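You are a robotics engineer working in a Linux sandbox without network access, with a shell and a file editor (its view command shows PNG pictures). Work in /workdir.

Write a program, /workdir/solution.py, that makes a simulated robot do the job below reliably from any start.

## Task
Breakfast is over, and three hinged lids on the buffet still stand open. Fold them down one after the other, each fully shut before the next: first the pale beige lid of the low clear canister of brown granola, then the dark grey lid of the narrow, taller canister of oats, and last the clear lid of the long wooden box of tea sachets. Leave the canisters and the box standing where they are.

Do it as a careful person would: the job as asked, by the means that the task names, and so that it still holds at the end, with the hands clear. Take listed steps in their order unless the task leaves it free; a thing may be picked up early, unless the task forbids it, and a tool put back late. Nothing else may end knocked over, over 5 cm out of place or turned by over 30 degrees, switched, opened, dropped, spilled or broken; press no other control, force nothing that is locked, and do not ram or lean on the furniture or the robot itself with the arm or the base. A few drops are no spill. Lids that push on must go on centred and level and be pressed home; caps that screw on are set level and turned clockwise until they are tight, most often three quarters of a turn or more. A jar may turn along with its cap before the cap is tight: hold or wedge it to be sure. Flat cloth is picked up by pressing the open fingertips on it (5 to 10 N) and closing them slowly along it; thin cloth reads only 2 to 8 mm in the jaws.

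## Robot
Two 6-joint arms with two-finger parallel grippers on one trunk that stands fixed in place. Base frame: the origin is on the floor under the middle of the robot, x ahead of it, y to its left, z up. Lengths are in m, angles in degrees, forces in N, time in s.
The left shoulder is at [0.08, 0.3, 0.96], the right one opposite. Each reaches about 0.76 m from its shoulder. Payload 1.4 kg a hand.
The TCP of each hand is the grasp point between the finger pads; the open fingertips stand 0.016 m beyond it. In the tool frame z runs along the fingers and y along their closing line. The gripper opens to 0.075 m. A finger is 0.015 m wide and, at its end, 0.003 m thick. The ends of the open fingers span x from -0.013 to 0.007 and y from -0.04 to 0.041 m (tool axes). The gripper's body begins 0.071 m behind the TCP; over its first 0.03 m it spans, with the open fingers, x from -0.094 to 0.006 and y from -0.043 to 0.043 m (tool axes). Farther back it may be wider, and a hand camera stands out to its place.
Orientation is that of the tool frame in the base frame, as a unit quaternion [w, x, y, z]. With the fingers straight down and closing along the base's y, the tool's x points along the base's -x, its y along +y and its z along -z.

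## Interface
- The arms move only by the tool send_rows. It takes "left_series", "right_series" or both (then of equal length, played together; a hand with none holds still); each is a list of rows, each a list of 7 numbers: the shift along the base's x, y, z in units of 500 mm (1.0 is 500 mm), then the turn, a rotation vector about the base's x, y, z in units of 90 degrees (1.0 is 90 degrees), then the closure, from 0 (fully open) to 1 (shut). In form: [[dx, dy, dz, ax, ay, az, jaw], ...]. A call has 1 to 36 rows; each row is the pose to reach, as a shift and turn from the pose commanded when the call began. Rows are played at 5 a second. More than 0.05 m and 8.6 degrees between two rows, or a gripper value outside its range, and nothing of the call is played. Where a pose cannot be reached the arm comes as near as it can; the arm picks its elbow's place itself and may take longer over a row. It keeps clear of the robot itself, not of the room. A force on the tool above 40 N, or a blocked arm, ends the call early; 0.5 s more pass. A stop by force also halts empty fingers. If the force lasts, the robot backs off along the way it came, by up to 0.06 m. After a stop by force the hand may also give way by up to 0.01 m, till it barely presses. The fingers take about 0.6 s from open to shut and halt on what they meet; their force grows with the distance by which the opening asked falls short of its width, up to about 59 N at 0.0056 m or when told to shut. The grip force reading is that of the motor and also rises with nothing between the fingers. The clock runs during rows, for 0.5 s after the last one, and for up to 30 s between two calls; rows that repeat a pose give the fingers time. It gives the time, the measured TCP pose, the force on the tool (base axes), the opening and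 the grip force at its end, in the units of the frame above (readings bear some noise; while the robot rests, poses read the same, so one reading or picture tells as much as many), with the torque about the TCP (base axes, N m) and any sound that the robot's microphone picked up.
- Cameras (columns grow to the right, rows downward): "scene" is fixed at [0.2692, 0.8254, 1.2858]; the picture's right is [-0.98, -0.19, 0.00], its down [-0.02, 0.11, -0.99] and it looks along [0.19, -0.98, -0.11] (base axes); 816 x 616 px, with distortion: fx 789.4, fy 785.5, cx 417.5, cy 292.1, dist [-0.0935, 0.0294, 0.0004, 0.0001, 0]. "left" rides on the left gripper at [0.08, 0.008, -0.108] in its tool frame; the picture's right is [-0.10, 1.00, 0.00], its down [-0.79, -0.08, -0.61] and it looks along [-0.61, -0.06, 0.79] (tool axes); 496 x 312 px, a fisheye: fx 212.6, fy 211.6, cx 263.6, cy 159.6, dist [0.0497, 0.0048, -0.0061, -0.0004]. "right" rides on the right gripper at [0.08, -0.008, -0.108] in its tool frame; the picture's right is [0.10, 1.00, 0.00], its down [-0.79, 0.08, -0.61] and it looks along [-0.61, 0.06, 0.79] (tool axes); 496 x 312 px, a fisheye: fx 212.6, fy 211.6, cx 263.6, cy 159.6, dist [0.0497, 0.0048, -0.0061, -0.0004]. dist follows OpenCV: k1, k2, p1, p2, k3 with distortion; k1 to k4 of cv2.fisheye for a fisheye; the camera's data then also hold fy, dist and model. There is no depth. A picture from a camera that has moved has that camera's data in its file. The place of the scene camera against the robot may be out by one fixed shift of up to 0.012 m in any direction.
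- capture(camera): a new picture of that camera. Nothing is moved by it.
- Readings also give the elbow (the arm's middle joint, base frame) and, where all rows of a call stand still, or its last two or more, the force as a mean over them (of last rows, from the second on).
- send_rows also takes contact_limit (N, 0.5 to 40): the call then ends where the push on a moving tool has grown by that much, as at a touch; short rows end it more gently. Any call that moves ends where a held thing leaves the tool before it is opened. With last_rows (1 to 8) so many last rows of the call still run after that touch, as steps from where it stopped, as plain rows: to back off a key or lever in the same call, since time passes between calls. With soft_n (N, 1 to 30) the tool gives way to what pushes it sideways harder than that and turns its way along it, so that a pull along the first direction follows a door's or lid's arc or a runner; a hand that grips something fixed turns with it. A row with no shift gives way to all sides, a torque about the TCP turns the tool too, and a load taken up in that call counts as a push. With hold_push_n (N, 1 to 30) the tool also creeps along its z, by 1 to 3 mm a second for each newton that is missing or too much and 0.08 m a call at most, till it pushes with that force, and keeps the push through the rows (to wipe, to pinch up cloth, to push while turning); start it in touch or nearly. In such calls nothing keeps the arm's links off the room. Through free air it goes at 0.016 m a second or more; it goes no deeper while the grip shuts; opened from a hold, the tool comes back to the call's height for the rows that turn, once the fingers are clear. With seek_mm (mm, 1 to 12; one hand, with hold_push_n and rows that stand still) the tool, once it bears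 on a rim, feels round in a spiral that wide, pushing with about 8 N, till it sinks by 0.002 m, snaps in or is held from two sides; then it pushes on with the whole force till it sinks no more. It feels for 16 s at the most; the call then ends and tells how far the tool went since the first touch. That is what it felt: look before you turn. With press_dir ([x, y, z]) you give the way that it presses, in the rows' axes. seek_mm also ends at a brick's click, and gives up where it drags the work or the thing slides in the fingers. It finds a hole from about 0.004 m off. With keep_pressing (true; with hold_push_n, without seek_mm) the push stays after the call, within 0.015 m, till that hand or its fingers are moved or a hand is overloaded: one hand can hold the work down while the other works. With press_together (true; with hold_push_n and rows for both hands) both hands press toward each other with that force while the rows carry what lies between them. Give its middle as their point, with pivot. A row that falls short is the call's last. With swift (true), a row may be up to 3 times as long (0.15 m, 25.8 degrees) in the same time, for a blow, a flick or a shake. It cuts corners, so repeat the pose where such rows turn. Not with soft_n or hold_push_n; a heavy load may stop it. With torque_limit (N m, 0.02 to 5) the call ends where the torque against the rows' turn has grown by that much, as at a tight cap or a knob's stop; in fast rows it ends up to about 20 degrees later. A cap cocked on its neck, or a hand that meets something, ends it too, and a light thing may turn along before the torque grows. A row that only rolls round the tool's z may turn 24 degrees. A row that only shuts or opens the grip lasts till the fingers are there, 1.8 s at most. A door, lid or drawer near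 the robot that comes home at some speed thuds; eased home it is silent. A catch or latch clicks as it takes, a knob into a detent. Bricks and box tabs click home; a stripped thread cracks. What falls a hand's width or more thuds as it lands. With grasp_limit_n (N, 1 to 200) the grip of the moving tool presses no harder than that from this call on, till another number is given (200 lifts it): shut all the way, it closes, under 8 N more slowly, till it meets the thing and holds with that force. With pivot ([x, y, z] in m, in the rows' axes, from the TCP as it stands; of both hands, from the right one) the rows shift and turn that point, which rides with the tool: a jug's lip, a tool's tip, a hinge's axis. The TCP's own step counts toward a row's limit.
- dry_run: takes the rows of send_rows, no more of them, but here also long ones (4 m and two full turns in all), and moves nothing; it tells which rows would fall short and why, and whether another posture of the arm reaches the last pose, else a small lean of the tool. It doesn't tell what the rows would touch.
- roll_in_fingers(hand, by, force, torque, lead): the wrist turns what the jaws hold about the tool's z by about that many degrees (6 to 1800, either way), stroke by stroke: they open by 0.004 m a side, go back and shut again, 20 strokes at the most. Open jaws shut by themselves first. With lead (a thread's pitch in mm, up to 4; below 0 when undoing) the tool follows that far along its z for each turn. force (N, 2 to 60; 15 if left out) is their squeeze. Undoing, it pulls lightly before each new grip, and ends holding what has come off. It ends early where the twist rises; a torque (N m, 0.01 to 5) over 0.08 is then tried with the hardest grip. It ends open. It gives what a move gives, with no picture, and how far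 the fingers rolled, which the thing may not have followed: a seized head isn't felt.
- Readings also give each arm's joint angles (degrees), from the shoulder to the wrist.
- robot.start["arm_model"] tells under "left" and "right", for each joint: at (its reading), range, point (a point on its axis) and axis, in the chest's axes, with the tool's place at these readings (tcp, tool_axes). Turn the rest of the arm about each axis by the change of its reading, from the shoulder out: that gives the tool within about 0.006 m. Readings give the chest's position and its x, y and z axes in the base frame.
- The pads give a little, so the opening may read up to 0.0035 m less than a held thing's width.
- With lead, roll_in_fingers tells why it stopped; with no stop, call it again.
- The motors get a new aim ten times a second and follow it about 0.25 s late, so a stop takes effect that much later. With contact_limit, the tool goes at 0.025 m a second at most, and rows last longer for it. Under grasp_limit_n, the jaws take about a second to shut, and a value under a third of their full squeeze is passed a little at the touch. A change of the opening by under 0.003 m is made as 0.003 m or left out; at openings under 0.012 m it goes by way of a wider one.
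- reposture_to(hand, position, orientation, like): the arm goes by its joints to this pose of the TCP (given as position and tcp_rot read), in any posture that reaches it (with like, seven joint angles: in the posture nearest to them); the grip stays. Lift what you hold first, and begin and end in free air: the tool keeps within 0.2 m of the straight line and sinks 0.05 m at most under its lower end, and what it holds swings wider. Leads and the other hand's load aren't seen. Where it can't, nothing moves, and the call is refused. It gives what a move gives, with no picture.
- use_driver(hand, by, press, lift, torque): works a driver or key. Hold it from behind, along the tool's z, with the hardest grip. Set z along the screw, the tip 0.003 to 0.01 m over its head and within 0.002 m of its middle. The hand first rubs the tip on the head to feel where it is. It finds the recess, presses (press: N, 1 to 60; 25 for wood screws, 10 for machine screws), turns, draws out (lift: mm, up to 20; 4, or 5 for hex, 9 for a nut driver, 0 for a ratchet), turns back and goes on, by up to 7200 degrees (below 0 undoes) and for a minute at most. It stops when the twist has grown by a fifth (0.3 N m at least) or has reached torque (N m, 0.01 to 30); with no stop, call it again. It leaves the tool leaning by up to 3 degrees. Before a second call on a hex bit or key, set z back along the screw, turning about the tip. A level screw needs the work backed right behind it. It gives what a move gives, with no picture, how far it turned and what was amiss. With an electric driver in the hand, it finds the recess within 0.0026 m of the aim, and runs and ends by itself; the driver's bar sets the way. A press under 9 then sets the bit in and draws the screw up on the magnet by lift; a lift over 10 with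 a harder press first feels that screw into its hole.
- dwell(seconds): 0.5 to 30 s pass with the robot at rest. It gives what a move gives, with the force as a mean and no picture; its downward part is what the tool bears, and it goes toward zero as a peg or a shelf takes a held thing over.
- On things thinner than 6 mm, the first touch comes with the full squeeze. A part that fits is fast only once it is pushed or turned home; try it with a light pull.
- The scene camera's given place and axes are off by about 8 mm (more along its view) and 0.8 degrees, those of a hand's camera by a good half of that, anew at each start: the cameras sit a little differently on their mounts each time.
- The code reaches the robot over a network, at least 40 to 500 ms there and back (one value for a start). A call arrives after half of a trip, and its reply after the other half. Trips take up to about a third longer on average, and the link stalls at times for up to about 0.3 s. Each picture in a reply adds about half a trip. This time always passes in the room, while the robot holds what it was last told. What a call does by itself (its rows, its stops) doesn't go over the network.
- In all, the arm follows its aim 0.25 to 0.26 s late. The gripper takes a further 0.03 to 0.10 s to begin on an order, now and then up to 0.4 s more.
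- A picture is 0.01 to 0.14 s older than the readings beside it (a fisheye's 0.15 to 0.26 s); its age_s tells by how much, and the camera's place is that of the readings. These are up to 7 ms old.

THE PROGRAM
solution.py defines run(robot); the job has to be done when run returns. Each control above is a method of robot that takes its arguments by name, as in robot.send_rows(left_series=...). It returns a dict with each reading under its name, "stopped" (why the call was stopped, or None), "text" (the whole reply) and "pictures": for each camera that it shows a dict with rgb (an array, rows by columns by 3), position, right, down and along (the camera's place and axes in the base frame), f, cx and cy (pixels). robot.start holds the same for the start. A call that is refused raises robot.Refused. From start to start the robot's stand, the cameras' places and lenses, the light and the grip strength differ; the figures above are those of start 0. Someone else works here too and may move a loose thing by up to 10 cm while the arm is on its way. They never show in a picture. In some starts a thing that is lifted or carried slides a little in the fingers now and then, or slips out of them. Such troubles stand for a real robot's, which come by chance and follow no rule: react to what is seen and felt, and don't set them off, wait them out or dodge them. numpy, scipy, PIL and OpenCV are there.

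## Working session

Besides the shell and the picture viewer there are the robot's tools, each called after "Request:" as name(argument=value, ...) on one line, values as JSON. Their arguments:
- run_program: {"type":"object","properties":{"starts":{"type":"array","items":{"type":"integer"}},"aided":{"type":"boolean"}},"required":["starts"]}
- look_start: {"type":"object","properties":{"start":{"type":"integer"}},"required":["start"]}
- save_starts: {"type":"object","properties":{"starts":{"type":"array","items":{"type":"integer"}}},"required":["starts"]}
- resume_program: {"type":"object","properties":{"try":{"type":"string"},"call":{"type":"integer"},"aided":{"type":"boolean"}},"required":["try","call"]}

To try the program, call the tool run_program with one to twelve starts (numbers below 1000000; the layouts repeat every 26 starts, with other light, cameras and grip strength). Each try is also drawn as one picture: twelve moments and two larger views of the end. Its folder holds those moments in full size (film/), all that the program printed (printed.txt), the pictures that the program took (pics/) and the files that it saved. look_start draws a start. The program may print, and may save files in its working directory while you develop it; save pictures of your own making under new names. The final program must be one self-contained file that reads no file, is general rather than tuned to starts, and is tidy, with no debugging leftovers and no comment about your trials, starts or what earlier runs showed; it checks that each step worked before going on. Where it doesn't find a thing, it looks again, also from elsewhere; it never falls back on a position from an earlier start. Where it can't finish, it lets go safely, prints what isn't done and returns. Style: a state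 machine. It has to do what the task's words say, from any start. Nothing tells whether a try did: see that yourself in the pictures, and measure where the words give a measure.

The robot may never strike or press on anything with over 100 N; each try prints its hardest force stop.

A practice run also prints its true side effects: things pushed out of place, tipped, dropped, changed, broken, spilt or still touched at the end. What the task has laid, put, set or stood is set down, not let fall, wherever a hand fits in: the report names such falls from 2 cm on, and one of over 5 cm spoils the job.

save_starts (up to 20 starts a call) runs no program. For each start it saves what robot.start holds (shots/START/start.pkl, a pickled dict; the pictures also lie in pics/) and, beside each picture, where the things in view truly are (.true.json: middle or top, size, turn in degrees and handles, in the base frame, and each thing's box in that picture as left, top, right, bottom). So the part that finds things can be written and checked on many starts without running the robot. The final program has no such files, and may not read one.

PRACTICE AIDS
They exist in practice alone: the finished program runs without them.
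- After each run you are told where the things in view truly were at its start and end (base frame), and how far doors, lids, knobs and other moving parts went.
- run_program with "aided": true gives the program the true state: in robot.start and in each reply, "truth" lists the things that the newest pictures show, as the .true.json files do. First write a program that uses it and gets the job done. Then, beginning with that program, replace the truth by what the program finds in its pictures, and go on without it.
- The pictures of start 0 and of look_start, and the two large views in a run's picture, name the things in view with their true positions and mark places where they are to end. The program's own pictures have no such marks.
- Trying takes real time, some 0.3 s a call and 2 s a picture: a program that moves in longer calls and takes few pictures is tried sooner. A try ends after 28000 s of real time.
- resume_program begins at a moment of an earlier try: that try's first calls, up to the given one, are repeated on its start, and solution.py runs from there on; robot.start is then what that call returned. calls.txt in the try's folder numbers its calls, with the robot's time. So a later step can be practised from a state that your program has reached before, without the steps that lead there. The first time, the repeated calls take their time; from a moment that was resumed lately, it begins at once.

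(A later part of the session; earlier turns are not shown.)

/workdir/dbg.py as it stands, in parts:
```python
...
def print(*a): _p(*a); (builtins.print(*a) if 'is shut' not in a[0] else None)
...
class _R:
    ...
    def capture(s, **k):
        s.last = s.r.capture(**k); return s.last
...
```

Request:
run_program(starts=[101,202,303,404,505,606,707,808,909,1010], aided=false)

```text
start 101: the program ran to its end; ended at 140 s after 62 calls; force stops 0; side effects: none; picture: runs/020_start101/film.png
truly, at the start (base frame, m): granola canister lid middle [0.545, 0.13, 1.051], turned to 95.0 degrees (shut 0.0, open 150.0); oats canister lid middle [0.575, -0.01, 1.165], turned to 70.0 degrees (shut 0.0, open 150.0); tea box lid middle [0.692, 0.125, 1.022], turned to 65.0 degrees (shut 0.0, open 100.0); napkin wad middle [0.434, -0.144, 0.983], turned -90.0 degrees; napkin holder middle [0.434, -0.118, 0.97], turned -90.0 degrees; granola canister middle [0.46, 0.13, 0.938], turned -90.0 degrees; pineapple slice middle [0.509, 0.406, 0.913], turned -93.0 degrees; napkin wad middle [0.434, -0.127, 0.98], turned -90.0 degrees; pineapple slice middle [0.514, 0.396, 0.932], turned 95.0 degrees; napkin wad middle [0.434, -0.109, 0.977], turned -90.0 degrees; serving board middle [0.553, -0.309, 0.92], turned -90.0 degrees; napkin wad middle [0.434, -0.092, 0.974], turned -90.0 degrees; cheese slice middle [0.399, -0.541, 0.924], turned 40.0 degrees; cheese slice middle [0.397, -0.543, 0.915], turned -38.0 degrees; cheese slice middle [0.41, -0.546, 0.912], turned -64.0 degrees; cheese slice middle [0.411, -0.55, 0.921], turned 14.0 degrees
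truly, at the end (base frame, m): granola canister lid middle [0.458, 0.13, 0.981], turned to -0.0 degrees (shut 0.0, open 150.0); oats canister lid middle [0.528, -0.01, 1.107], turned to -0.0 degrees (shut 0.0, open 150.0); tea box lid middle [0.664, 0.125, 0.98], turned to -0.0 degrees (shut 0.0, open 100.0); napkin wad middle [0.434, -0.144, 0.983], turned -90.0 degrees; napkin wad middle [0.434, -0.127, 0.98], turned -90.0 degrees; napkin wad middle [0.434, -0.109, 0.977], turned -90.0 degrees; napkin wad middle [0.434, -0.092, 0.974], turned -90.0 degrees; napkin holder middle [0.434, -0.118, 0.97], turned -90.0 degrees; granola canister middle [0.46, 0.13, 0.938], turned -90.0 degrees; pineapple slice middle [0.514, 0.396, 0.932], turned 95.0 degrees; oats canister middle [0.53, -0.01, 1.001], turned -90.0 degrees; serving board middle [0.553, -0.309, 0.92], turned -90.0 degrees; sugar sachet middle [0.579, -0.099, 0.972], turned -89.0 degrees; sugar sachet middle [0.579, -0.099, 0.967], turned -90.0 degrees; pineapple slice middle [0.561, 0.393, 0.951], turned -90.0 degrees; sugar sachet middle [0.579, -0.099, 0.962], turned -89.0 degrees
truly, parts that move: granola canister lid turns from 0 (shut) to 150 (open) degrees: 95 at the start, -0 to 95 on the way, -0 at the end; oats canister lid turns from 0 (shut) to 150 (open) degrees: 70 at the start, 0 to 70 on the way, -0 at the end; tea box lid turns from 0 (shut) to 100 (open) degrees: 65 at the start, -0 to 65 on the way, -0 at the end
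The lid of the granola canister is shut.
The lid of the oats canister is shut.
The lid of the tea box is shut.

start 202: the program ran to its end; ended at 136 s after 62 calls; force stops 0; side effects: none; picture: runs/020_start202/film.png
truly, at the start (base frame, m): granola canister lid middle [0.545, 0.13, 1.051], turned to 95.0 degrees (shut 0.0, open 150.0); oats canister lid middle [0.575, -0.01, 1.165], turned to 70.0 degrees (shut 0.0, open 150.0); tea box lid middle [0.692, 0.125, 1.022], turned to 65.0 degrees (shut 0.0, open 100.0); napkin wad middle [0.434, -0.144, 0.983], turned -90.0 degrees; napkin holder middle [0.434, -0.118, 0.97], turned -90.0 degrees; granola canister middle [0.46, 0.13, 0.938], turned -90.0 degrees; pineapple slice middle [0.509, 0.406, 0.913], turned -93.0 degrees; pineapple slice middle [0.514, 0.396, 0.932], turned 95.0 degrees; napkin wad middle [0.434, -0.127, 0.98], turned -90.0 degrees; napkin wad middle [0.434, -0.109, 0.977], turned -90.0 degrees; serving board middle [0.553, -0.309, 0.92], turned -90.0 degrees; napkin wad middle [0.434, -0.092, 0.974], turned -90.0 degrees; cheese slice middle [0.399, -0.541, 0.924], turned 40.0 degrees; cheese slice middle [0.397, -0.543, 0.915], turned -38.0 degrees; cheese slice middle [0.41, -0.546, 0.912], turned -64.0 degrees; cheese slice middle [0.411, -0.55, 0.921], turned 14.0 degrees
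truly, at the end (base frame, m): granola canister lid middle [0.458, 0.13, 0.981], turned to -0.0 degrees (shut 0.0, open 150.0); oats canister lid middle [0.528, -0.01, 1.107], turned to -0.0 degrees (shut 0.0, open 150.0); tea box lid middle [0.664, 0.125, 0.98], turned to -0.0 degrees (shut 0.0, open 100.0); napkin wad middle [0.434, -0.144, 0.983], turned -90.0 degrees; napkin wad middle [0.434, -0.127, 0.98], turned -90.0 degrees; napkin wad middle [0.434, -0.109, 0.977], turned -90.0 degrees; napkin wad middle [0.434, -0.092, 0.974], turned -90.0 degrees; napkin holder middle [0.434, -0.118, 0.97], turned -90.0 degrees; granola canister middle [0.46, 0.13, 0.938], turned -90.0 degrees; pineapple slice middle [0.514, 0.396, 0.932], turned 95.0 degrees; oats canister middle [0.53, -0.01, 1.001], turned -90.0 degrees; serving board middle [0.553, -0.309, 0.92], turned -90.0 degrees; sugar sachet middle [0.579, -0.099, 0.972], turned -89.0 degrees; sugar sachet middle [0.579, -0.099, 0.967], turned -90.0 degrees; sugar sachet middle [0.579, -0.099, 0.962], turned -89.0 degrees; pineapple slice middle [0.509, 0.406, 0.913], turned -93.0 degrees
truly, parts that move: granola canister lid turns from 0 (shut) to 150 (open) degrees: 95 at the start, -0 to 95 on the way, -0 at the end; oats canister lid turns from 0 (shut) to 150 (open) degrees: 70 at the start, -0 to 70 on the way, -0 at the end; tea box lid turns from 0 (shut) to 100 (open) degrees: 65 at the start, -0 to 65 on the way, -0 at the end
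The lid of the granola canister is shut.
The lid of the oats canister is shut.
The lid of the tea box is shut.

start 303: the program ran to its end; ended at 168 s after 67 calls; force stops 0; side effects: none; picture: runs/020_start303/film.png
truly, at the start (base frame, m): granola canister lid middle [0.545, 0.13, 1.051], turned to 95.0 degrees (shut 0.0, open 150.0); oats canister lid middle [0.575, -0.01, 1.165], turned to 70.0 degrees (shut 0.0, open 150.0); tea box lid middle [0.692, 0.125, 1.022], turned to 65.0 degrees (shut 0.0, open 100.0); napkin wad middle [0.434, -0.144, 0.983], turned -90.0 degrees; napkin holder middle [0.434, -0.118, 0.97], turned -90.0 degrees; pineapple slice middle [0.509, 0.406, 0.913], turned -93.0 degrees; granola canister middle [0.46, 0.13, 0.938], turned -90.0 degrees; pineapple slice middle [0.514, 0.396, 0.932], turned 95.0 degrees; napkin wad middle [0.434, -0.127, 0.98], turned -90.0 degrees; napkin wad middle [0.434, -0.109, 0.977], turned -90.0 degrees; serving board middle [0.553, -0.309, 0.92], turned -90.0 degrees; napkin wad middle [0.434, -0.092, 0.974], turned -90.0 degrees; cheese slice middle [0.399, -0.541, 0.924], turned 40.0 degrees; cheese slice middle [0.397, -0.543, 0.915], turned -38.0 degrees; cheese slice middle [0.41, -0.546, 0.912], turned -64.0 degrees; cheese slice middle [0.411, -0.55, 0.921], turned 14.0 degrees
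truly, at the end (base frame, m): granola canister lid middle [0.458, 0.13, 0.981], turned to -0.0 degrees (shut 0.0, open 150.0); oats canister lid middle [0.528, -0.01, 1.107], turned to -0.0 degrees (shut 0.0, open 150.0); tea box lid middle [0.664, 0.125, 0.98], turned to -0.0 degrees (shut 0.0, open 100.0); napkin wad middle [0.434, -0.144, 0.983], turned -90.0 degrees; napkin wad middle [0.434, -0.127, 0.98], turned -90.0 degrees; napkin wad middle [0.434, -0.109, 0.977], turned -90.0 degrees; napkin wad middle [0.434, -0.092, 0.974], turned -90.0 degrees; napkin holder middle [0.434, -0.118, 0.97], turned -90.0 degrees; granola canister middle [0.46, 0.13, 0.938], turned -90.0 degrees; oats canister middle [0.53, -0.01, 1.001], turned -90.0 degrees; pineapple slice middle [0.514, 0.396, 0.932], turned 95.0 degrees; sugar sachet middle [0.579, -0.099, 0.972], turned -89.0 degrees; serving board middle [0.553, -0.309, 0.92], turned -90.0 degrees; sugar sachet middle [0.579, -0.099, 0.967], turned -90.0 degrees; sugar sachet middle [0.579, -0.099, 0.962], turned -89.0 degrees; sugar sachet middle [0.579, -0.099, 0.957], turned -89.0 degrees
truly, parts that move: granola canister lid turns from 0 (shut) to 150 (open) degrees: 95 at the start, -0 to 95 on the way, -0 at the end; oats canister lid turns from 0 (shut) to 150 (open) degrees: 70 at the start, -0 to 70 on the way, -0 at the end; tea box lid turns from 0 (shut) to 100 (open) degrees: 65 at the start, -0 to 65 on the way, -0 at the end
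The lid of the granola canister is shut.
The lid of the oats canister is shut.
The lid of the tea box is shut.

start 404: the program ran to its end; ended at 141 s after 62 calls; force stops 0; side effects: none; picture: runs/020_start404/film.png
truly, at the start (base frame, m): granola canister lid middle [0.545, 0.13, 1.051], turned to 95.0 degrees (shut 0.0, open 150.0); oats canister lid middle [0.575, -0.01, 1.165], turned to 70.0 degrees (shut 0.0, open 150.0); tea box lid middle [0.692, 0.125, 1.022], turned to 65.0 degrees (shut 0.0, open 100.0); napkin wad middle [0.434, -0.144, 0.983], turned -90.0 degrees; napkin holder middle [0.434, -0.118, 0.97], turned -90.0 degrees; granola canister middle [0.46, 0.13, 0.938], turned -90.0 degrees; pineapple slice middle [0.509, 0.406, 0.913], turned -93.0 degrees; napkin wad middle [0.434, -0.127, 0.98], turned -90.0 degrees; pineapple slice middle [0.514, 0.396, 0.932], turned 95.0 degrees; napkin wad middle [0.434, -0.109, 0.977], turned -90.0 degrees; serving board middle [0.553, -0.309, 0.92], turned -90.0 degrees; napkin wad middle [0.434, -0.092, 0.974], turned -90.0 degrees; cheese slice middle [0.399, -0.541, 0.924], turned 40.0 degrees; cheese slice middle [0.397, -0.543, 0.915], turned -38.0 degrees; cheese slice middle [0.41, -0.546, 0.912], turned -64.0 degrees; cheese slice middle [0.411, -0.55, 0.921], turned 14.0 degrees
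truly, at the end (base frame, m): granola canister lid middle [0.458, 0.13, 0.981], turned to -0.0 degrees (shut 0.0, open 150.0); oats canister lid middle [0.528, -0.01, 1.107], turned to -0.0 degrees (shut 0.0, open 150.0); tea box lid middle [0.664, 0.125, 0.98], turned to -0.0 degrees (shut 0.0, open 100.0); napkin wad middle [0.434, -0.144, 0.983], turned -90.0 degrees; napkin wad middle [0.434, -0.127, 0.98], turned -90.0 degrees; napkin wad middle [0.434, -0.109, 0.977], turned -90.0 degrees; napkin wad middle [0.434, -0.092, 0.974], turned -90.0 degrees; napkin holder middle [0.434, -0.118, 0.97], turned -90.0 degrees; granola canister middle [0.46, 0.13, 0.938], turned -90.0 degrees; pineapple slice middle [0.514, 0.396, 0.932], turned 95.0 degrees; oats canister middle [0.53, -0.01, 1.001], turned -90.0 degrees; serving board middle [0.553, -0.309, 0.92], turned -90.0 degrees; sugar sachet middle [0.579, -0.099, 0.972], turned -89.0 degrees; sugar sachet middle [0.579, -0.099, 0.967], turned -90.0 degrees; pineapple slice middle [0.561, 0.393, 0.951], turned -90.0 degrees; pineapple slice middle [0.509, 0.406, 0.913], turned -93.0 degrees
truly, parts that move: granola canister lid turns from 0 (shut) to 150 (open) degrees: 95 at the start, -0 to 95 on the way, -0 at the end; oats canister lid turns from 0 (shut) to 150 (open) degrees: 70 at the start, -0 to 70 on the way, -0 at the end; tea box lid turns from 0 (shut) to 100 (open) degrees: 65 at the start, -0 to 65 on the way, -0 at the end
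The lid of the granola canister is shut.
The lid of the oats canister is shut.
The lid of the tea box is shut.

start 505: the program ran to its end; ended at 146 s after 65 calls; force stops 0; side effects: none; picture: runs/020_start505/film.png
truly, at the start (base frame, m): granola canister lid middle [0.545, 0.13, 1.051], turned to 95.0 degrees (shut 0.0, open 150.0); oats canister lid middle [0.575, -0.01, 1.165], turned to 70.0 degrees (shut 0.0, open 150.0); tea box lid middle [0.692, 0.125, 1.022], turned to 65.0 degrees (shut 0.0, open 100.0); napkin wad middle [0.434, -0.144, 0.983], turned -90.0 degrees; napkin holder middle [0.434, -0.118, 0.97], turned -90.0 degrees; granola canister middle [0.46, 0.13, 0.938], turned -90.0 degrees; napkin wad middle [0.434, -0.127, 0.98], turned -90.0 degrees; pineapple slice middle [0.509, 0.406, 0.913], turned -93.0 degrees; pineapple slice middle [0.514, 0.396, 0.932], turned 95.0 degrees; napkin wad middle [0.434, -0.109, 0.977], turned -90.0 degrees; serving board middle [0.553, -0.309, 0.92], turned -90.0 degrees; napkin wad middle [0.434, -0.092, 0.974], turned -90.0 degrees; cheese slice middle [0.399, -0.541, 0.924], turned 40.0 degrees; cheese slice middle [0.397, -0.543, 0.915], turned -38.0 degrees; cheese slice middle [0.41, -0.546, 0.912], turned -64.0 degrees; cheese slice middle [0.411, -0.55, 0.921], turned 14.0 degrees
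truly, at the end (base frame, m): granola canister lid middle [0.458, 0.13, 0.981], turned to -0.0 degrees (shut 0.0, open 150.0); oats canister lid middle [0.528, -0.01, 1.107], turned to -0.0 degrees (shut 0.0, open 150.0); tea box lid middle [0.664, 0.125, 0.98], turned to -0.0 degrees (shut 0.0, open 100.0); napkin wad middle [0.434, -0.144, 0.983], turned -90.0 degrees; napkin wad middle [0.434, -0.127, 0.98], turned -90.0 degrees; napkin wad middle [0.434, -0.109, 0.977], turned -90.0 degrees; napkin wad middle [0.434, -0.092, 0.974], turned -90.0 degrees; napkin holder middle [0.434, -0.118, 0.97], turned -90.0 degrees; granola canister middle [0.46, 0.13, 0.938], turned -90.0 degrees; oats canister middle [0.53, -0.01, 1.001], turned -90.0 degrees; serving board middle [0.553, -0.309, 0.92], turned -90.0 degrees; sugar sachet middle [0.579, -0.099, 0.972], turned -89.0 degrees; sugar sachet middle [0.579, -0.099, 0.967], turned -90.0 degrees; sugar sachet middle [0.579, -0.099, 0.962], turned -89.0 degrees; pineapple slice middle [0.514, 0.396, 0.932], turned 95.0 degrees; cream cheese tub lid middle [0.518, -0.486, 0.981], turned -75.0 degrees
truly, parts that move: granola canister lid turns from 0 (shut) to 150 (open) degrees: 95 at the start, 0 to 95 on the way, -0 at the end; oats canister lid turns from 0 (shut) to 150 (open) degrees: 70 at the start, -0 to 70 on the way, -0 at the end; tea box lid turns from 0 (shut) to 100 (open) degrees: 65 at the start, -0 to 65 on the way, -0 at the end
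The lid of the granola canister is shut.
The lid of the oats canister is shut.
The lid of the tea box is shut.

start 606: the program ran to its end; ended at 141 s after 62 calls; force stops 0; side effects: none; picture: runs/020_start606/film.png
truly, at the start (base frame, m): granola canister lid middle [0.545, 0.13, 1.051], turned to 95.0 degrees (shut 0.0, open 150.0); oats canister lid middle [0.575, -0.01, 1.165], turned to 70.0 degrees (shut 0.0, open 150.0); tea box lid middle [0.692, 0.125, 1.022], turned to 65.0 degrees (shut 0.0, open 100.0); napkin wad middle [0.434, -0.144, 0.983], turned -90.0 degrees; napkin holder middle [0.434, -0.118, 0.97], turned -90.0 degrees; pineapple slice middle [0.509, 0.406, 0.913], turned -93.0 degrees; granola canister middle [0.46, 0.13, 0.938], turned -90.0 degrees; pineapple slice middle [0.514, 0.396, 0.932], turned 95.0 degrees; napkin wad middle [0.434, -0.127, 0.98], turned -90.0 degrees; napkin wad middle [0.434, -0.109, 0.977], turned -90.0 degrees; serving board middle [0.553, -0.309, 0.92], turned -90.0 degrees; napkin wad middle [0.434, -0.092, 0.974], turned -90.0 degrees; cheese slice middle [0.399, -0.541, 0.924], turned 40.0 degrees; cheese slice middle [0.397, -0.543, 0.915], turned -38.0 degrees; cheese slice middle [0.41, -0.546, 0.912], turned -64.0 degrees; cheese slice middle [0.411, -0.55, 0.921], turned 14.0 degrees
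truly, at the end (base frame, m): granola canister lid middle [0.458, 0.13, 0.981], turned to -0.0 degrees (shut 0.0, open 150.0); oats canister lid middle [0.527, -0.01, 1.107], turned to -0.0 degrees (shut 0.0, open 150.0); tea box lid middle [0.664, 0.125, 0.98], turned to -0.0 degrees (shut 0.0, open 100.0); napkin wad middle [0.434, -0.144, 0.983], turned -90.0 degrees; napkin wad middle [0.434, -0.127, 0.98], turned -90.0 degrees; napkin wad middle [0.434, -0.109, 0.977], turned -90.0 degrees; napkin wad middle [0.434, -0.092, 0.974], turned -90.0 degrees; napkin holder middle [0.434, -0.118, 0.97], turned -90.0 degrees; granola canister middle [0.46, 0.13, 0.938], turned -90.0 degrees; oats canister middle [0.53, -0.01, 1.001], turned -90.0 degrees; serving board middle [0.553, -0.309, 0.92], turned -90.0 degrees; pineapple slice middle [0.514, 0.396, 0.932], turned 95.0 degrees; sugar sachet middle [0.579, -0.099, 0.972], turned -89.0 degrees; sugar sachet middle [0.579, -0.099, 0.967], turned -90.0 degrees; sugar sachet middle [0.579, -0.099, 0.962], turned -89.0 degrees; sugar sachet middle [0.579, -0.099, 0.957], turned -89.0 degrees
truly, parts that move: granola canister lid turns from 0 (shut) to 150 (open) degrees: 95 at the start, -0 to 95 on the way, -0 at the end; oats canister lid turns from 0 (shut) to 150 (open) degrees: 70 at the start, -0 to 70 on the way, -0 at the end; tea box lid turns from 0 (shut) to 100 (open) degrees: 65 at the start, -0 to 65 on the way, -0 at the end
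The lid of the granola canister is shut.
The lid of the oats canister is shut.
The lid of the tea box is shut.

start 707: the program ran to its end; ended at 155 s after 65 calls; force stops 0; side effects: none; picture: runs/020_start707/film.png
truly, at the start (base frame, m): granola canister lid middle [0.545, 0.13, 1.051], turned to 95.0 degrees (shut 0.0, open 150.0); oats canister lid middle [0.575, -0.01, 1.165], turned to 70.0 degrees (shut 0.0, open 150.0); tea box lid middle [0.692, 0.125, 1.022], turned to 65.0 degrees (shut 0.0, open 100.0); napkin wad middle [0.434, -0.144, 0.983], turned -90.0 degrees; napkin holder middle [0.434, -0.118, 0.97], turned -90.0 degrees; granola canister middle [0.46, 0.13, 0.938], turned -90.0 degrees; napkin wad middle [0.434, -0.127, 0.98], turned -90.0 degrees; pineapple slice middle [0.509, 0.406, 0.913], turned -93.0 degrees; pineapple slice middle [0.514, 0.396, 0.932], turned 95.0 degrees; napkin wad middle [0.434, -0.109, 0.977], turned -90.0 degrees; serving board middle [0.553, -0.309, 0.92], turned -90.0 degrees; napkin wad middle [0.434, -0.092, 0.974], turned -90.0 degrees; cheese slice middle [0.399, -0.541, 0.924], turned 40.0 degrees; cheese slice middle [0.397, -0.543, 0.915], turned -38.0 degrees; cheese slice middle [0.41, -0.546, 0.912], turned -64.0 degrees; cheese slice middle [0.411, -0.55, 0.921], turned 14.0 degrees
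truly, at the end (base frame, m): granola canister lid middle [0.458, 0.13, 0.981], turned to 0.0 degrees (shut 0.0, open 150.0); oats canister lid middle [0.527, -0.01, 1.107], turned to -0.0 degrees (shut 0.0, open 150.0); tea box lid middle [0.664, 0.125, 0.98], turned to -0.0 degrees (shut 0.0, open 100.0); napkin wad middle [0.434, -0.144, 0.983], turned -90.0 degrees; napkin wad middle [0.434, -0.127, 0.98], turned -90.0 degrees; napkin wad middle [0.434, -0.109, 0.977], turned -90.0 degrees; napkin wad middle [0.434, -0.092, 0.974], turned -90.0 degrees; napkin holder middle [0.434, -0.118, 0.97], turned -90.0 degrees; granola canister middle [0.46, 0.13, 0.938], turned -90.0 degrees; serving board middle [0.553, -0.309, 0.92], turned -90.0 degrees; oats canister middle [0.53, -0.01, 1.001], turned -90.0 degrees; sugar sachet middle [0.579, -0.099, 0.972], turned -89.0 degrees; sugar sachet middle [0.579, -0.099, 0.967], turned -90.0 degrees; sugar sachet middle [0.579, -0.099, 0.962], turned -89.0 degrees; pineapple slice middle [0.514, 0.396, 0.932], turned 95.0 degrees; sugar sachet middle [0.579, -0.099, 0.957], turned -89.0 degrees
truly, parts that move: granola canister lid turns from 0 (shut) to 150 (open) degrees: 95 at the start, 0 to 95 on the way, 0 at the end; oats canister lid turns from 0 (shut) to 150 (open) degrees: 70 at the start, -0 to 70 on the way, -0 at the end; tea box lid turns from 0 (shut) to 100 (open) degrees: 65 at the start, -0 to 65 on the way, -0 at the end
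The lid of the granola canister is shut.
The lid of the oats canister is shut.
The lid of the tea box is shut.

start 808: the program ran to its end; ended at 160 s after 66 calls; force stops 0; side effects: none; picture: runs/020_start808/film.png
truly, at the start (base frame, m): granola canister lid middle [0.545, 0.13, 1.051], turned to 95.0 degrees (shut 0.0, open 150.0); oats canister lid middle [0.575, -0.01, 1.165], turned to 70.0 degrees (shut 0.0, open 150.0); tea box lid middle [0.692, 0.125, 1.022], turned to 65.0 degrees (shut 0.0, open 100.0); napkin wad middle [0.434, -0.144, 0.983], turned -90.0 degrees; napkin holder middle [0.434, -0.118, 0.97], turned -90.0 degrees; granola canister middle [0.46, 0.13, 0.938], turned -90.0 degrees; pineapple slice middle [0.509, 0.406, 0.913], turned -93.0 degrees; napkin wad middle [0.434, -0.127, 0.98], turned -90.0 degrees; pineapple slice middle [0.514, 0.396, 0.932], turned 95.0 degrees; napkin wad middle [0.434, -0.109, 0.977], turned -90.0 degrees; serving board middle [0.553, -0.309, 0.92], turned -90.0 degrees; napkin wad middle [0.434, -0.092, 0.974], turned -90.0 degrees; cheese slice middle [0.399, -0.541, 0.924], turned 40.0 degrees; cheese slice middle [0.397, -0.543, 0.915], turned -38.0 degrees; cheese slice middle [0.41, -0.546, 0.912], turned -64.0 degrees; cheese slice middle [0.411, -0.55, 0.921], turned 14.0 degrees
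truly, at the end (base frame, m): granola canister lid middle [0.458, 0.13, 0.981], turned to -0.0 degrees (shut 0.0, open 150.0); oats canister lid middle [0.528, -0.01, 1.107], turned to -0.0 degrees (shut 0.0, open 150.0); tea box lid middle [0.664, 0.125, 0.98], turned to -0.0 degrees (shut 0.0, open 100.0); napkin wad middle [0.434, -0.144, 0.983], turned -90.0 degrees; napkin wad middle [0.434, -0.127, 0.98], turned -90.0 degrees; napkin wad middle [0.434, -0.109, 0.977], turned -90.0 degrees; napkin wad middle [0.434, -0.092, 0.974], turned -90.0 degrees; napkin holder middle [0.434, -0.118, 0.97], turned -90.0 degrees; granola canister middle [0.46, 0.13, 0.938], turned -90.0 degrees; oats canister middle [0.53, -0.01, 1.001], turned -90.0 degrees; serving board middle [0.553, -0.309, 0.92], turned -90.0 degrees; sugar sachet middle [0.579, -0.099, 0.972], turned -89.0 degrees; pineapple slice middle [0.514, 0.396, 0.932], turned 95.0 degrees; sugar sachet middle [0.579, -0.099, 0.967], turned -90.0 degrees; sugar sachet middle [0.579, -0.099, 0.962], turned -89.0 degrees; cream cheese tub lid middle [0.518, -0.486, 0.981], turned -75.0 degrees
truly, parts that move: granola canister lid turns from 0 (shut) to 150 (open) degrees: 95 at the start, -0 to 95 on the way, -0 at the end; oats canister lid turns from 0 (shut) to 150 (open) degrees: 70 at the start, -0 to 70 on the way, -0 at the end; tea box lid turns from 0 (shut) to 100 (open) degrees: 65 at the start, -0 to 65 on the way, -0 at the end
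The lid of the granola canister is shut.
The lid of the oats canister is shut.
The lid of the tea box is shut.

start 909: the program ran to its end; ended at 144 s after 64 calls; force stops 0; side effects: none; picture: runs/020_start909/film.png
truly, at the start (base frame, m): granola canister lid middle [0.545, 0.13, 1.051], turned to 95.0 degrees (shut 0.0, open 150.0); oats canister lid middle [0.575, -0.01, 1.165], turned to 70.0 degrees (shut 0.0, open 150.0); tea box lid middle [0.692, 0.125, 1.022], turned to 65.0 degrees (shut 0.0, open 100.0); napkin wad middle [0.434, -0.144, 0.983], turned -90.0 degrees; pineapple slice middle [0.509, 0.406, 0.913], turned -93.0 degrees; napkin holder middle [0.434, -0.118, 0.97], turned -90.0 degrees; pineapple slice middle [0.514, 0.396, 0.932], turned 95.0 degrees; granola canister middle [0.46, 0.13, 0.938], turned -90.0 degrees; napkin wad middle [0.434, -0.127, 0.98], turned -90.0 degrees; napkin wad middle [0.434, -0.109, 0.977], turned -90.0 degrees; serving board middle [0.553, -0.309, 0.92], turned -90.0 degrees; napkin wad middle [0.434, -0.092, 0.974], turned -90.0 degrees; cheese slice middle [0.399, -0.541, 0.924], turned 40.0 degrees; cheese slice middle [0.397, -0.543, 0.915], turned -38.0 degrees; cheese slice middle [0.41, -0.546, 0.912], turned -64.0 degrees; pineapple slice middle [0.563, 0.395, 0.913], turned -92.0 degrees
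truly, at the end (base frame, m): granola canister lid middle [0.458, 0.13, 0.981], turned to -0.0 degrees (shut 0.0, open 150.0); oats canister lid middle [0.528, -0.01, 1.107], turned to -0.0 degrees (shut 0.0, open 150.0); tea box lid middle [0.664, 0.125, 0.98], turned to -0.0 degrees (shut 0.0, open 100.0); napkin wad middle [0.434, -0.144, 0.983], turned -90.0 degrees; napkin wad middle [0.434, -0.127, 0.98], turned -90.0 degrees; napkin wad middle [0.434, -0.109, 0.977], turned -90.0 degrees; napkin wad middle [0.434, -0.092, 0.974], turned -90.0 degrees; napkin holder middle [0.434, -0.118, 0.97], turned -90.0 degrees; granola canister middle [0.46, 0.13, 0.938], turned -90.0 degrees; pineapple slice middle [0.514, 0.396, 0.932], turned 95.0 degrees; oats canister middle [0.53, -0.01, 1.001], turned -90.0 degrees; pineapple slice middle [0.561, 0.393, 0.951], turned -90.0 degrees; pineapple slice middle [0.509, 0.406, 0.913], turned -93.0 degrees; sugar sachet middle [0.579, -0.099, 0.972], turned -89.0 degrees; serving board middle [0.553, -0.309, 0.92], turned -90.0 degrees; sugar sachet middle [0.579, -0.099, 0.967], turned -90.0 degrees
truly, parts that move: granola canister lid turns from 0 (shut) to 150 (open) degrees: 95 at the start, 0 to 95 on the way, -0 at the end; oats canister lid turns from 0 (shut) to 150 (open) degrees: 70 at the start, -0 to 70 on the way, -0 at the end; tea box lid turns from 0 (shut) to 100 (open) degrees: 65 at the start, -0 to 65 on the way, -0 at the end
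The lid of the granola canister is shut.
The lid of the oats canister is shut.
The lid of the tea box is shut.

start 1010: the program ran to its end; ended at 162 s after 71 calls; force stops 0; side effects: none; picture: runs/020_start1010/film.png
truly, at the start (base frame, m): granola canister lid middle [0.545, 0.13, 1.051], turned to 95.0 degrees (shut 0.0, open 150.0); oats canister lid middle [0.575, -0.01, 1.165], turned to 70.0 degrees (shut 0.0, open 150.0); tea box lid middle [0.692, 0.125, 1.022], turned to 65.0 degrees (shut 0.0, open 100.0); napkin wad middle [0.434, -0.144, 0.983], turned -90.0 degrees; granola canister middle [0.46, 0.13, 0.938], turned -90.0 degrees; napkin holder middle [0.434, -0.118, 0.97], turned -90.0 degrees; pineapple slice middle [0.509, 0.406, 0.913], turned -93.0 degrees; pineapple slice middle [0.514, 0.396, 0.932], turned 95.0 degrees; napkin wad middle [0.434, -0.127, 0.98], turned -90.0 degrees; napkin wad middle [0.434, -0.109, 0.977], turned -90.0 degrees; serving board middle [0.553, -0.309, 0.92], turned -90.0 degrees; napkin wad middle [0.434, -0.092, 0.974], turned -90.0 degrees; cheese slice middle [0.399, -0.541, 0.924], turned 40.0 degrees; cheese slice middle [0.397, -0.543, 0.915], turned -38.0 degrees; cheese slice middle [0.41, -0.546, 0.912], turned -64.0 degrees; cheese slice middle [0.411, -0.55, 0.921], turned 14.0 degrees
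truly, at the end (base frame, m): granola canister lid middle [0.458, 0.13, 0.981], turned to -0.0 degrees (shut 0.0, open 150.0); oats canister lid middle [0.527, -0.01, 1.107], turned to -0.0 degrees (shut 0.0, open 150.0); tea box lid middle [0.679, 0.126, 0.98], turned to -0.0 degrees (shut 0.0, open 100.0); napkin wad middle [0.434, -0.144, 0.983], turned -90.0 degrees; napkin wad middle [0.434, -0.127, 0.98], turned -90.0 degrees; napkin wad middle [0.434, -0.109, 0.977], turned -90.0 degrees; napkin wad middle [0.434, -0.092, 0.974], turned -90.0 degrees; granola canister middle [0.46, 0.13, 0.938], turned -90.0 degrees; napkin holder middle [0.434, -0.118, 0.97], turned -90.0 degrees; pineapple slice middle [0.514, 0.396, 0.932], turned 95.0 degrees; oats canister middle [0.53, -0.01, 1.001], turned -90.0 degrees; pineapple slice middle [0.509, 0.406, 0.913], turned -93.0 degrees; pineapple slice middle [0.561, 0.393, 0.951], turned -90.0 degrees; serving board middle [0.553, -0.309, 0.92], turned -90.0 degrees; sugar sachet middle [0.579, -0.099, 0.972], turned -89.0 degrees; sugar sachet middle [0.579, -0.099, 0.967], turned -90.0 degrees
truly, parts that move: granola canister lid turns from 0 (shut) to 150 (open) degrees: 95 at the start, -0 to 95 on the way, -0 at the end; oats canister lid turns from 0 (shut) to 150 (open) degrees: 70 at the start, -0 to 70 on the way, -0 at the end; tea box lid turns from 0 (shut) to 100 (open) degrees: 65 at the start, -0 to 65 on the way, -0 at the end
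The lid of the granola canister is shut.
The lid of the oats canister is shut.
The lid of the tea box is shut.
```

View /workdir/runs/020_start1010/film.png

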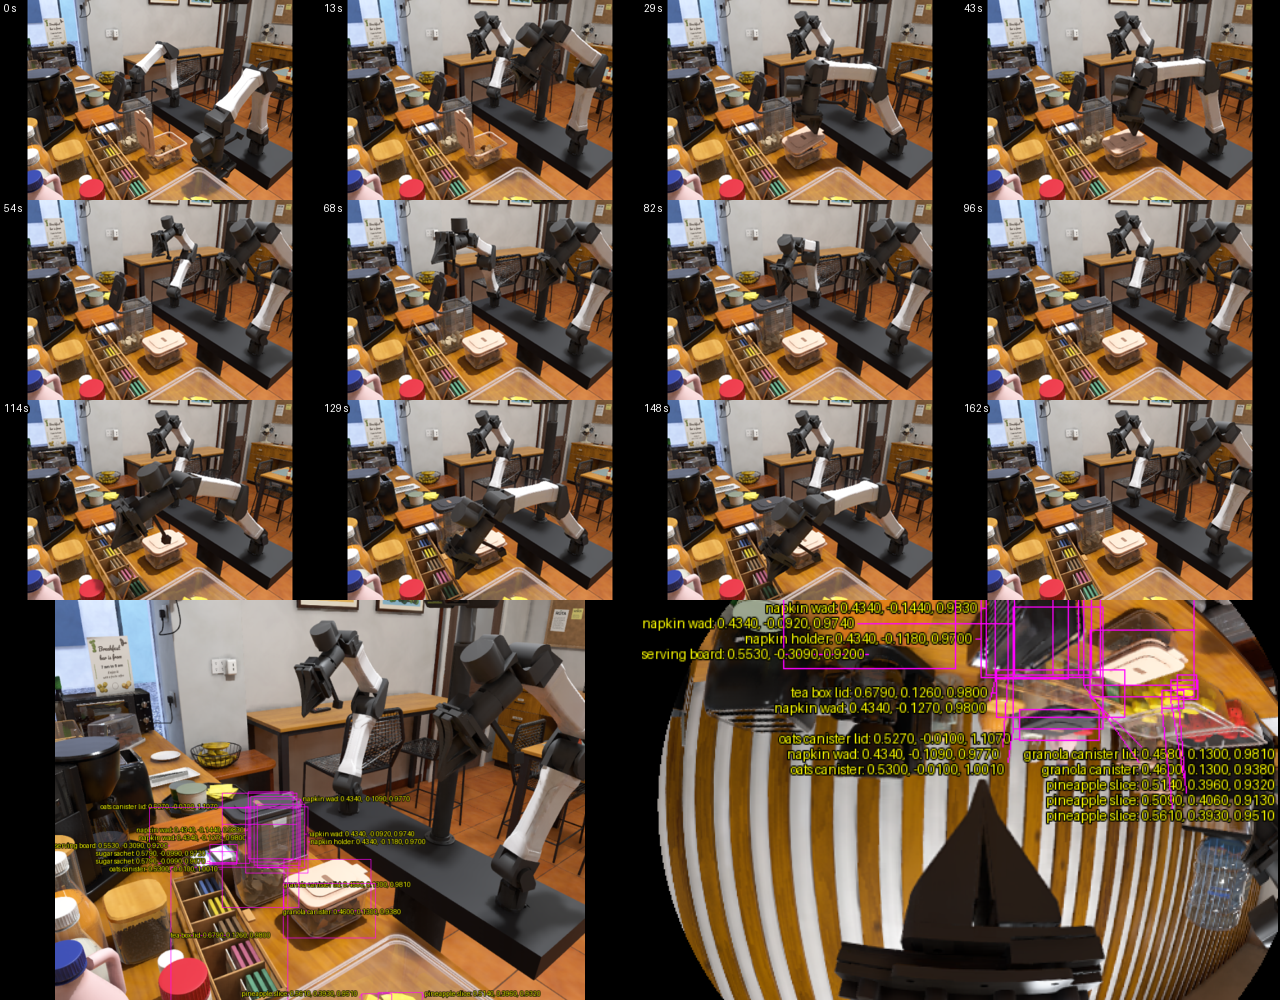

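```bash
cd /workdir && ls runs/020_start1010 runs/020_start1010/pics runs/020_start1010/film; tail -32 runs/020_start1010/calls.txt | cut -c1-220
```

```text
runs/020_start1010:
calls.txt
film
film.png
pics
printed.txt
solution.py

runs/020_start1010/film:
00_0s.png
01_13s.png
02_29s.png
03_43s.png
04_54s.png
05_68s.png
06_82s.png
07_96s.png
08_114s.png
09_129s.png
10_148s.png
11_162s.png

runs/020_start1010/pics:
000_left.json
000_left.png
000_right.json
000_right.png
000_scene.json
000_scene.png
005_left.json
005_left.png
008_left.json
008_left.png
010_left.json
010_left.png
017_left.json
017_left.png
030_left.json
030_left.png
034_right.json
034_right.png
036_right.json
036_right.png
039_right.json
039_right.png
045_right.json
045_right.png
055_right.json
055_right.png
059_left.json
059_left.png
062_left.json
062_left.png
064_left.json
064_left.png
070_left.json
070_left.png
077_left.json
077_left.png
090_left.json
090_left.png
40 90.0 s send_rows
41 91.7 s send_rows
42 91.8 s capture
43 96.3 s send_rows
44 97.6 s send_rows
45 97.8 s capture
46 103.2 s send_rows
47 103.3 s capture
48 107.9 s send_rows
49 108.1 s capture
50 113.6 s send_rows
51 118.7 s send_rows
52 120.4 s send_rows
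53 120.5 s capture
54 126.7 s send_rows
55 128.6 s send_rows
56 130.0 s send_rows
57 131.7 s send_rows
58 133.4 s send_rows
59 133.6 s capture
60 139.4 s send_rows
61 142.1 s send_rows
62 143.8 s send_rows
63 145.2 s send_rows
64 146.7 s send_rows
65 148.2 s send_rows
66 149.6 s send_rows
67 151.1 s send_rows
68 153.8 s send_rows
69 155.5 s send_rows
70 155.7 s capture
71 162.1 s send_rows
```

```bash
cd /workdir && cp solution.py final_v1.py && sed -i 's/        if .now. in t: o.append(f"{t\[.name.\]\[:4\]}={t\[.now.\]}")/        if "now" in t: o.append(f"{t[\x27name\x27][:4]}={t[\x27now\x27]}" + (f"@{t[\x27pivot\x27]}" if t["name"][0] == "t" else ""))/' dbg.py && grep -n '"now" in t' dbg.py && cat final_v1.py dbg.py > solution.py && python -c "import ast;ast.parse(open('solution.py').read())"
```

```text
13:        if "now" in t: o.append(f"{t['name'][:4]}={t['now']}" + (f"@{t['pivot']}" if t["name"][0] == "t" else ""))
```

Request:
run_program(starts=[1010], aided=true)

```text
start 1010: the program ran to its end; ended at 150 s after 67 calls; force stops 0; side effects: none; picture: runs/021_start1010/film.png
truly, at the start (base frame, m): granola canister lid middle [0.545, 0.13, 1.051], turned to 95.0 degrees (shut 0.0, open 150.0); oats canister lid middle [0.575, -0.01, 1.165], turned to 70.0 degrees (shut 0.0, open 150.0); tea box lid middle [0.692, 0.125, 1.022], turned to 65.0 degrees (shut 0.0, open 100.0); napkin wad middle [0.434, -0.144, 0.983], turned -90.0 degrees; granola canister middle [0.46, 0.13, 0.938], turned -90.0 degrees; napkin holder middle [0.434, -0.118, 0.97], turned -90.0 degrees; pineapple slice middle [0.509, 0.406, 0.913], turned -93.0 degrees; pineapple slice middle [0.514, 0.396, 0.932], turned 95.0 degrees; napkin wad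 middle [0.434, -0.127, 0.98], turned -90.0 degrees; napkin wad middle [0.434, -0.109, 0.977], turned -90.0 degrees; serving board middle [0.553, -0.309, 0.92], turned -90.0 degrees; napkin wad middle [0.434, -0.092, 0.974], turned -90.0 degrees; cheese slice middle [0.399, -0.541, 0.924], turned 40.0 degrees; cheese slice middle [0.397, -0.543, 0.915], turned -38.0 degrees; cheese slice middle [0.41, -0.546, 0.912], turned -64.0 degrees; cheese slice middle [0.411, -0.55, 0.921], turned 14.0 degrees
truly, at the end (base frame, m): granola canister lid middle [0.458, 0.13, 0.981], turned to -0.0 degrees (shut 0.0, open 150.0); oats canister lid middle [0.527, -0.01, 1.107], turned to -0.0 degrees (shut 0.0, open 150.0); tea box lid middle [0.664, 0.125, 0.98], turned to -0.0 degrees (shut 0.0, open 100.0); napkin wad middle [0.434, -0.144, 0.983], turned -90.0 degrees; napkin wad middle [0.434, -0.127, 0.98], turned -90.0 degrees; napkin wad middle [0.434, -0.109, 0.977], turned -90.0 degrees; napkin wad middle [0.434, -0.092, 0.974], turned -90.0 degrees; granola canister middle [0.46, 0.13, 0.938], turned -90.0 degrees; napkin holder middle [0.434, -0.118, 0.97], turned -90.0 degrees; pineapple slice middle [0.514, 0.396, 0.932], turned 95.0 degrees; oats canister middle [0.53, -0.01, 1.001], turned -90.0 degrees; pineapple slice middle [0.509, 0.406, 0.913], turned -93.0 degrees; pineapple slice middle [0.561, 0.393, 0.951], turned -90.0 degrees; serving board middle [0.553, -0.309, 0.92], turned -90.0 degrees; sugar sachet middle [0.579, -0.099, 0.972], turned -89.0 degrees; sugar sachet middle [0.579, -0.099, 0.967], turned -90.0 degrees
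truly, parts that move: granola canister lid turns from 0 (shut) to 150 (open) degrees: 95 at the start, -0 to 95 on the way, -0 at the end; oats canister lid turns from 0 (shut) to 150 (open) degrees: 70 at the start, -0 to 70 on the way, -0 at the end; tea box lid turns from 0 (shut) to 100 (open) degrees: 65 at the start, -0 to 65 on the way, -0 at the end
RA 
FI 111 IN 102 AP 73 73 FO CH 39 61 PR CH 46 72 WI 
FI 105 IN 99 AP 75 75 FO CH 30 86 PR CH 28 78 WI 
FI 69 IN 96 AP 69 69 FO CH 83 101 PR CH 80 101 WI
```

```bash
cd /workdir && cp final_v1.py solution.py && sed -n '/^tfind/,$p' runs/021_start1010/out.txt | cut -c1-230
```

```text
tfind
    l t 97.7 cmd [0.28 0.23 1.22] tilt 47 err [ 0. -1. -2.] tip [0.278 0.23  1.19 ] F [-0.94, 0.0, -5.05] None [] gran=-0.0 oats=-0.0 tea =65.0@[0.711, 0.124, 0.979]
    lean [0.7 5.9 0. ] slack [ -4.   0. -14.]
     search 0.69 [ 0.714  0.122  0.981 -1.692 64.365] shift [ 64. 122.   2.]
tinspect
    l t 102.9 cmd [0.512 0.211 1.146] tilt 43 err [ 2. -1.  1.] tip [0.515 0.209 1.117] F [-5.84, 1.13, -7.04] None [] gran=-0.0 oats=-0.0 tea =65.0@[0.711, 0.124, 0.979]
    lean [0.1 6.1 0. ] slack [ -5.   0. -14.]
     search 0.96 [ 0.71   0.129  0.985 -1.259 63.257] shift [-4.  7.  4.]
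tapproach
    l t 107.4 cmd [0.619 0.248 1.132] tilt 70 err [-1. -2.  2.] tip [0.625 0.246 1.108] F [2.1, -0.73, 2.87] None [] gran=-0.0 oats=-0.0 tea =65.0@[0.711, 0.124, 0.979]
    lean [-0.2  6.7  0. ] slack [  2.   0. -17.]
     track 0.69 [ 0.707  0.13   0.991 -0.585 63.257] shift [-3.  1.  7.]
     track 0.69 [ 0.707  0.13   0.991 -0.324 63.257] shift [-3.  1.  7.]
tfold
    l t 113.0 cmd [0.697 0.241 1.141] tilt 70 err [-1.  1. 10.] tip [0.711 0.241 1.123] F [-7.79, 1.16, -4.12] None [] gran=-0.0 oats=-0.0 tea =65.0@[0.711, 0.124, 0.979]
    l t 118.0 cmd [0.634 0.244 1.027] tilt 42 err [-2. -1. -6.] tip [0.639 0.242 0.988] F [9.94, -0.4, 4.36] None [] gran=-0.0 oats=-0.0 tea =2.6@[0.711, 0.124, 0.979]
tcheck
    l t 119.8 cmd [0.589 0.247 1.094] tilt 46 err [ 0. -2. -4.] tip [0.597 0.244 1.058] F [4.99, -1.13, 2.87] None [] gran=-0.0 oats=-0.0 tea =2.6@[0.711, 0.124, 0.979]
    lean [-0.4  6.5  0. ] slack [ -5.  -0. -15.]
     track 0.83 [ 0.717  0.133  0.982 -0.443 80.853] shift [10.  3. -9.]
     track 1.01 [ 0.715  0.137  0.985 -0.407  2.493] shift [ 8.  7. -6.]
tpress
    l t 126.0 cmd [0.635 0.251 1.017] tilt 46 err [ 0. -4.  6.] tip [0.637 0.245 0.991] F [9.3, -1.61, 5.79] None [] gran=-0.0 oats=-0.0 tea =2.4@[0.711, 0.124, 0.979]
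    l t 128.7 cmd [0.634 0.255 1.017] tilt 46 err [-1. -4.  6.] tip [0.636 0.249 0.991] F [7.49, -1.06, 5.42] None [] gran=-0.0 oats=-0.0 tea =2.4@[0.711, 0.124, 0.979]
    l t 130.4 cmd [0.621 0.252 0.992] tilt 40 err [13. -2. 29.] tip [0.635 0.249 0.99 ] F [0.26, 0.28, 2.92] None [] gran=-0.0 oats=-0.0 tea =2.4@[0.711, 0.124, 0.979]
    l t 131.9 cmd [0.613 0.252 0.978] tilt 37 err [20. -3. 42.] tip [0.635 0.249 0.988] F [-0.96, 0.46, 4.28] None [] gran=-0.0 oats=-0.0 tea =2.2@[0.711, 0.124, 0.979]
    l t 133.3 cmd [0.605 0.253 0.964] tilt 34 err [28. -3. 55.] tip [0.635 0.249 0.987] F [0.18, -0.23, 7.42] None [] gran=-0.0 oats=-0.0 tea =2.1@[0.711, 0.124, 0.979]
    l t 134.8 cmd [0.597 0.254 0.95 ] tilt 31 err [36. -4. 67.] tip [0.634 0.249 0.985] F [-3.29, -0.01, 6.85] None [] gran=-0.0 oats=-0.0 tea =1.9@[0.711, 0.124, 0.979]
    l t 136.2 cmd [0.588 0.254 0.937] tilt 28 err [44. -5. 78.] tip [0.634 0.249 0.984] F [2.01, -0.26, 11.93] None [] gran=-0.0 oats=-0.0 tea =1.6@[0.711, 0.124, 0.979]
    l t 137.7 cmd [0.579 0.255 0.925] tilt 25 err [53. -5. 90.] tip [0.634 0.249 0.983] F [-1.31, -0.06, 11.07] None [] gran=-0.0 oats=-0.0 tea =1.6@[0.711, 0.124, 0.979]
    l t 139.2 cmd [0.57  0.256 0.914] tilt 22 err [63. -6. 98.] tip [0.634 0.249 0.98 ] F [2.09, -0.05, 14.64] None ['heard: click'] gran=-0.0 oats=-0.0 tea =-0.0@[0.711, 0.124, 0.979]
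    l t 141.8 cmd [0.634 0.255 1.017] tilt 46 err [-0. -3.  2.] tip [0.636 0.251 0.987] F [-2.26, -0.6, -0.56] None [] gran=-0.0 oats=-0.0 tea =-0.0@[0.711, 0.124, 0.979]
tcheck
    l t 143.5 cmd [0.603 0.253 1.087] tilt 46 err [  3.   2. -10.] tip [0.607 0.254 1.045] F [-0.79, 0.66, -2.63] None [] gran=-0.0 oats=-0.0 tea =-0.0@[0.711, 0.124, 0.979]
    lean [-0.6  6.8  0. ] slack [ -5.  -0. -16.]
     track 0.80 [ 0.72   0.138  0.983 -0.57  85.818] shift [ 6.  1. -2.]
     track 1.01 [ 0.719  0.138  0.985 -0.362 -0.257] shift [ 4.  1. -0.]
twithdraw
    l t 149.8 cmd [0.28 0.23 1.22] tilt 52 err [ 2. -1.  1.] tip [0.285 0.226 1.189] F [0.65, 1.05, 3.56] None [] gran=-0.0 oats=-0.0 tea =-0.0@[0.711, 0.124, 0.979]
The lid of the tea box is shut.
SUM RA FI 111 IN 102 AP 73 73 FO CH 39 61 PR CH 46 72 WI FI 105 IN 99 AP 75 75 FO CH 30 86 PR CH 28 78 WI FI 69 IN 96 AP 69 69 FO CH 83 101 PR CH 80 101 WI
```

```bash
cd /workdir && cat > solution.py <<'EOF'
import numpy as np
from scipy.spatial.transform import Rotation
def run(robot):
    r = robot.dwell(seconds=0.5)
    w, x, y, z = r['left_tcp_rot']; R = Rotation.from_quat([x, y, z, w]).as_matrix()
    print('tip', (np.array(r['left_position']) + R @ [0.007, 0, 0.016]).round(4), 'tilt %.0f' % np.degrees(np.arccos(-R[2, 2])), r['left_force'])
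    c = robot.capture(camera='left')
    print([(t['name'], t.get('pivot'), t.get('now')) for t in c['truth'] if t['name'] == 'tea box lid'])
EOF
```

```text
(no output)
```

Request:
resume_program(try="020_start1010", call=54, aided=true)

```text
start 1010: the program ran to its end; ended at 128 s after 2 calls; force stops 0; side effects: teabox lid is still touched; picture: runs/022_start1010/film.png
truly, at the start (base frame, m): granola canister lid middle [0.545, 0.13, 1.051], turned to 95.0 degrees (shut 0.0, open 150.0); oats canister lid middle [0.575, -0.01, 1.165], turned to 70.0 degrees (shut 0.0, open 150.0); tea box lid middle [0.692, 0.125, 1.022], turned to 65.0 degrees (shut 0.0, open 100.0); napkin wad middle [0.434, -0.144, 0.983], turned -90.0 degrees; granola canister middle [0.46, 0.13, 0.938], turned -90.0 degrees; napkin holder middle [0.434, -0.118, 0.97], turned -90.0 degrees; pineapple slice middle [0.509, 0.406, 0.913], turned -93.0 degrees; pineapple slice middle [0.514, 0.396, 0.932], turned 95.0 degrees; napkin wad middle [0.434, -0.127, 0.98], turned -90.0 degrees; napkin wad middle [0.434, -0.109, 0.977], turned -90.0 degrees; serving board middle [0.553, -0.309, 0.92], turned -90.0 degrees; napkin wad middle [0.434, -0.092, 0.974], turned -90.0 degrees; cheese slice middle [0.399, -0.541, 0.924], turned 40.0 degrees; cheese slice middle [0.397, -0.543, 0.915], turned -38.0 degrees; cheese slice middle [0.41, -0.546, 0.912], turned -64.0 degrees; cheese slice middle [0.411, -0.55, 0.921], turned 14.0 degrees
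truly, at the end (base frame, m): granola canister lid middle [0.458, 0.13, 0.981], turned to -0.0 degrees (shut 0.0, open 150.0); oats canister lid middle [0.527, -0.01, 1.107], turned to -0.0 degrees (shut 0.0, open 150.0); tea box lid middle [0.678, 0.126, 0.982], turned to 2.5 degrees (shut 0.0, open 100.0); tea sachet middle [0.659, 0.265, 0.936], turned -95.0 degrees; tea sachet middle [0.671, 0.264, 0.936], turned -95.0 degrees; tea sachet middle [0.652, 0.197, 0.936], turned -95.0 degrees; tea sachet middle [0.683, 0.263, 0.936], turned -95.0 degrees; tea sachet middle [0.664, 0.196, 0.936], turned -95.0 degrees; tea sachet middle [0.676, 0.195, 0.936], turned -95.0 degrees; tea bag middle [0.695, 0.261, 0.936], turned -95.0 degrees; tea bag middle [0.688, 0.194, 0.936], turned -95.0 degrees; tea sachet middle [0.646, 0.129, 0.936], turned -95.0 degrees; tea sachet middle [0.658, 0.128, 0.936], turned -95.0 degrees; tea sachet middle [0.67, 0.127, 0.936], turned -95.0 degrees; lid middle [0.775, 0.256, 1.025], turned -90.0 degrees; tea box middle [0.679, 0.126, 0.937], turned -95.0 degrees
truly, parts that move: granola canister lid turns from 0 (shut) to 150 (open) degrees: 95 at the start, -0 to 95 on the way, -0 at the end; oats canister lid turns from 0 (shut) to 150 (open) degrees: 70 at the start, -0 to 70 on the way, -0 at the end; tea box lid turns from 0 (shut) to 100 (open) degrees: 65 at the start, 2.5 to 65 on the way, 2.5 at the end
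tip [0.6498 0.2504 1.0036] tilt 48 [4.8, -0.2, 4.3]
[('tea box lid', [0.725, 0.122, 0.979], 2.5)]
```

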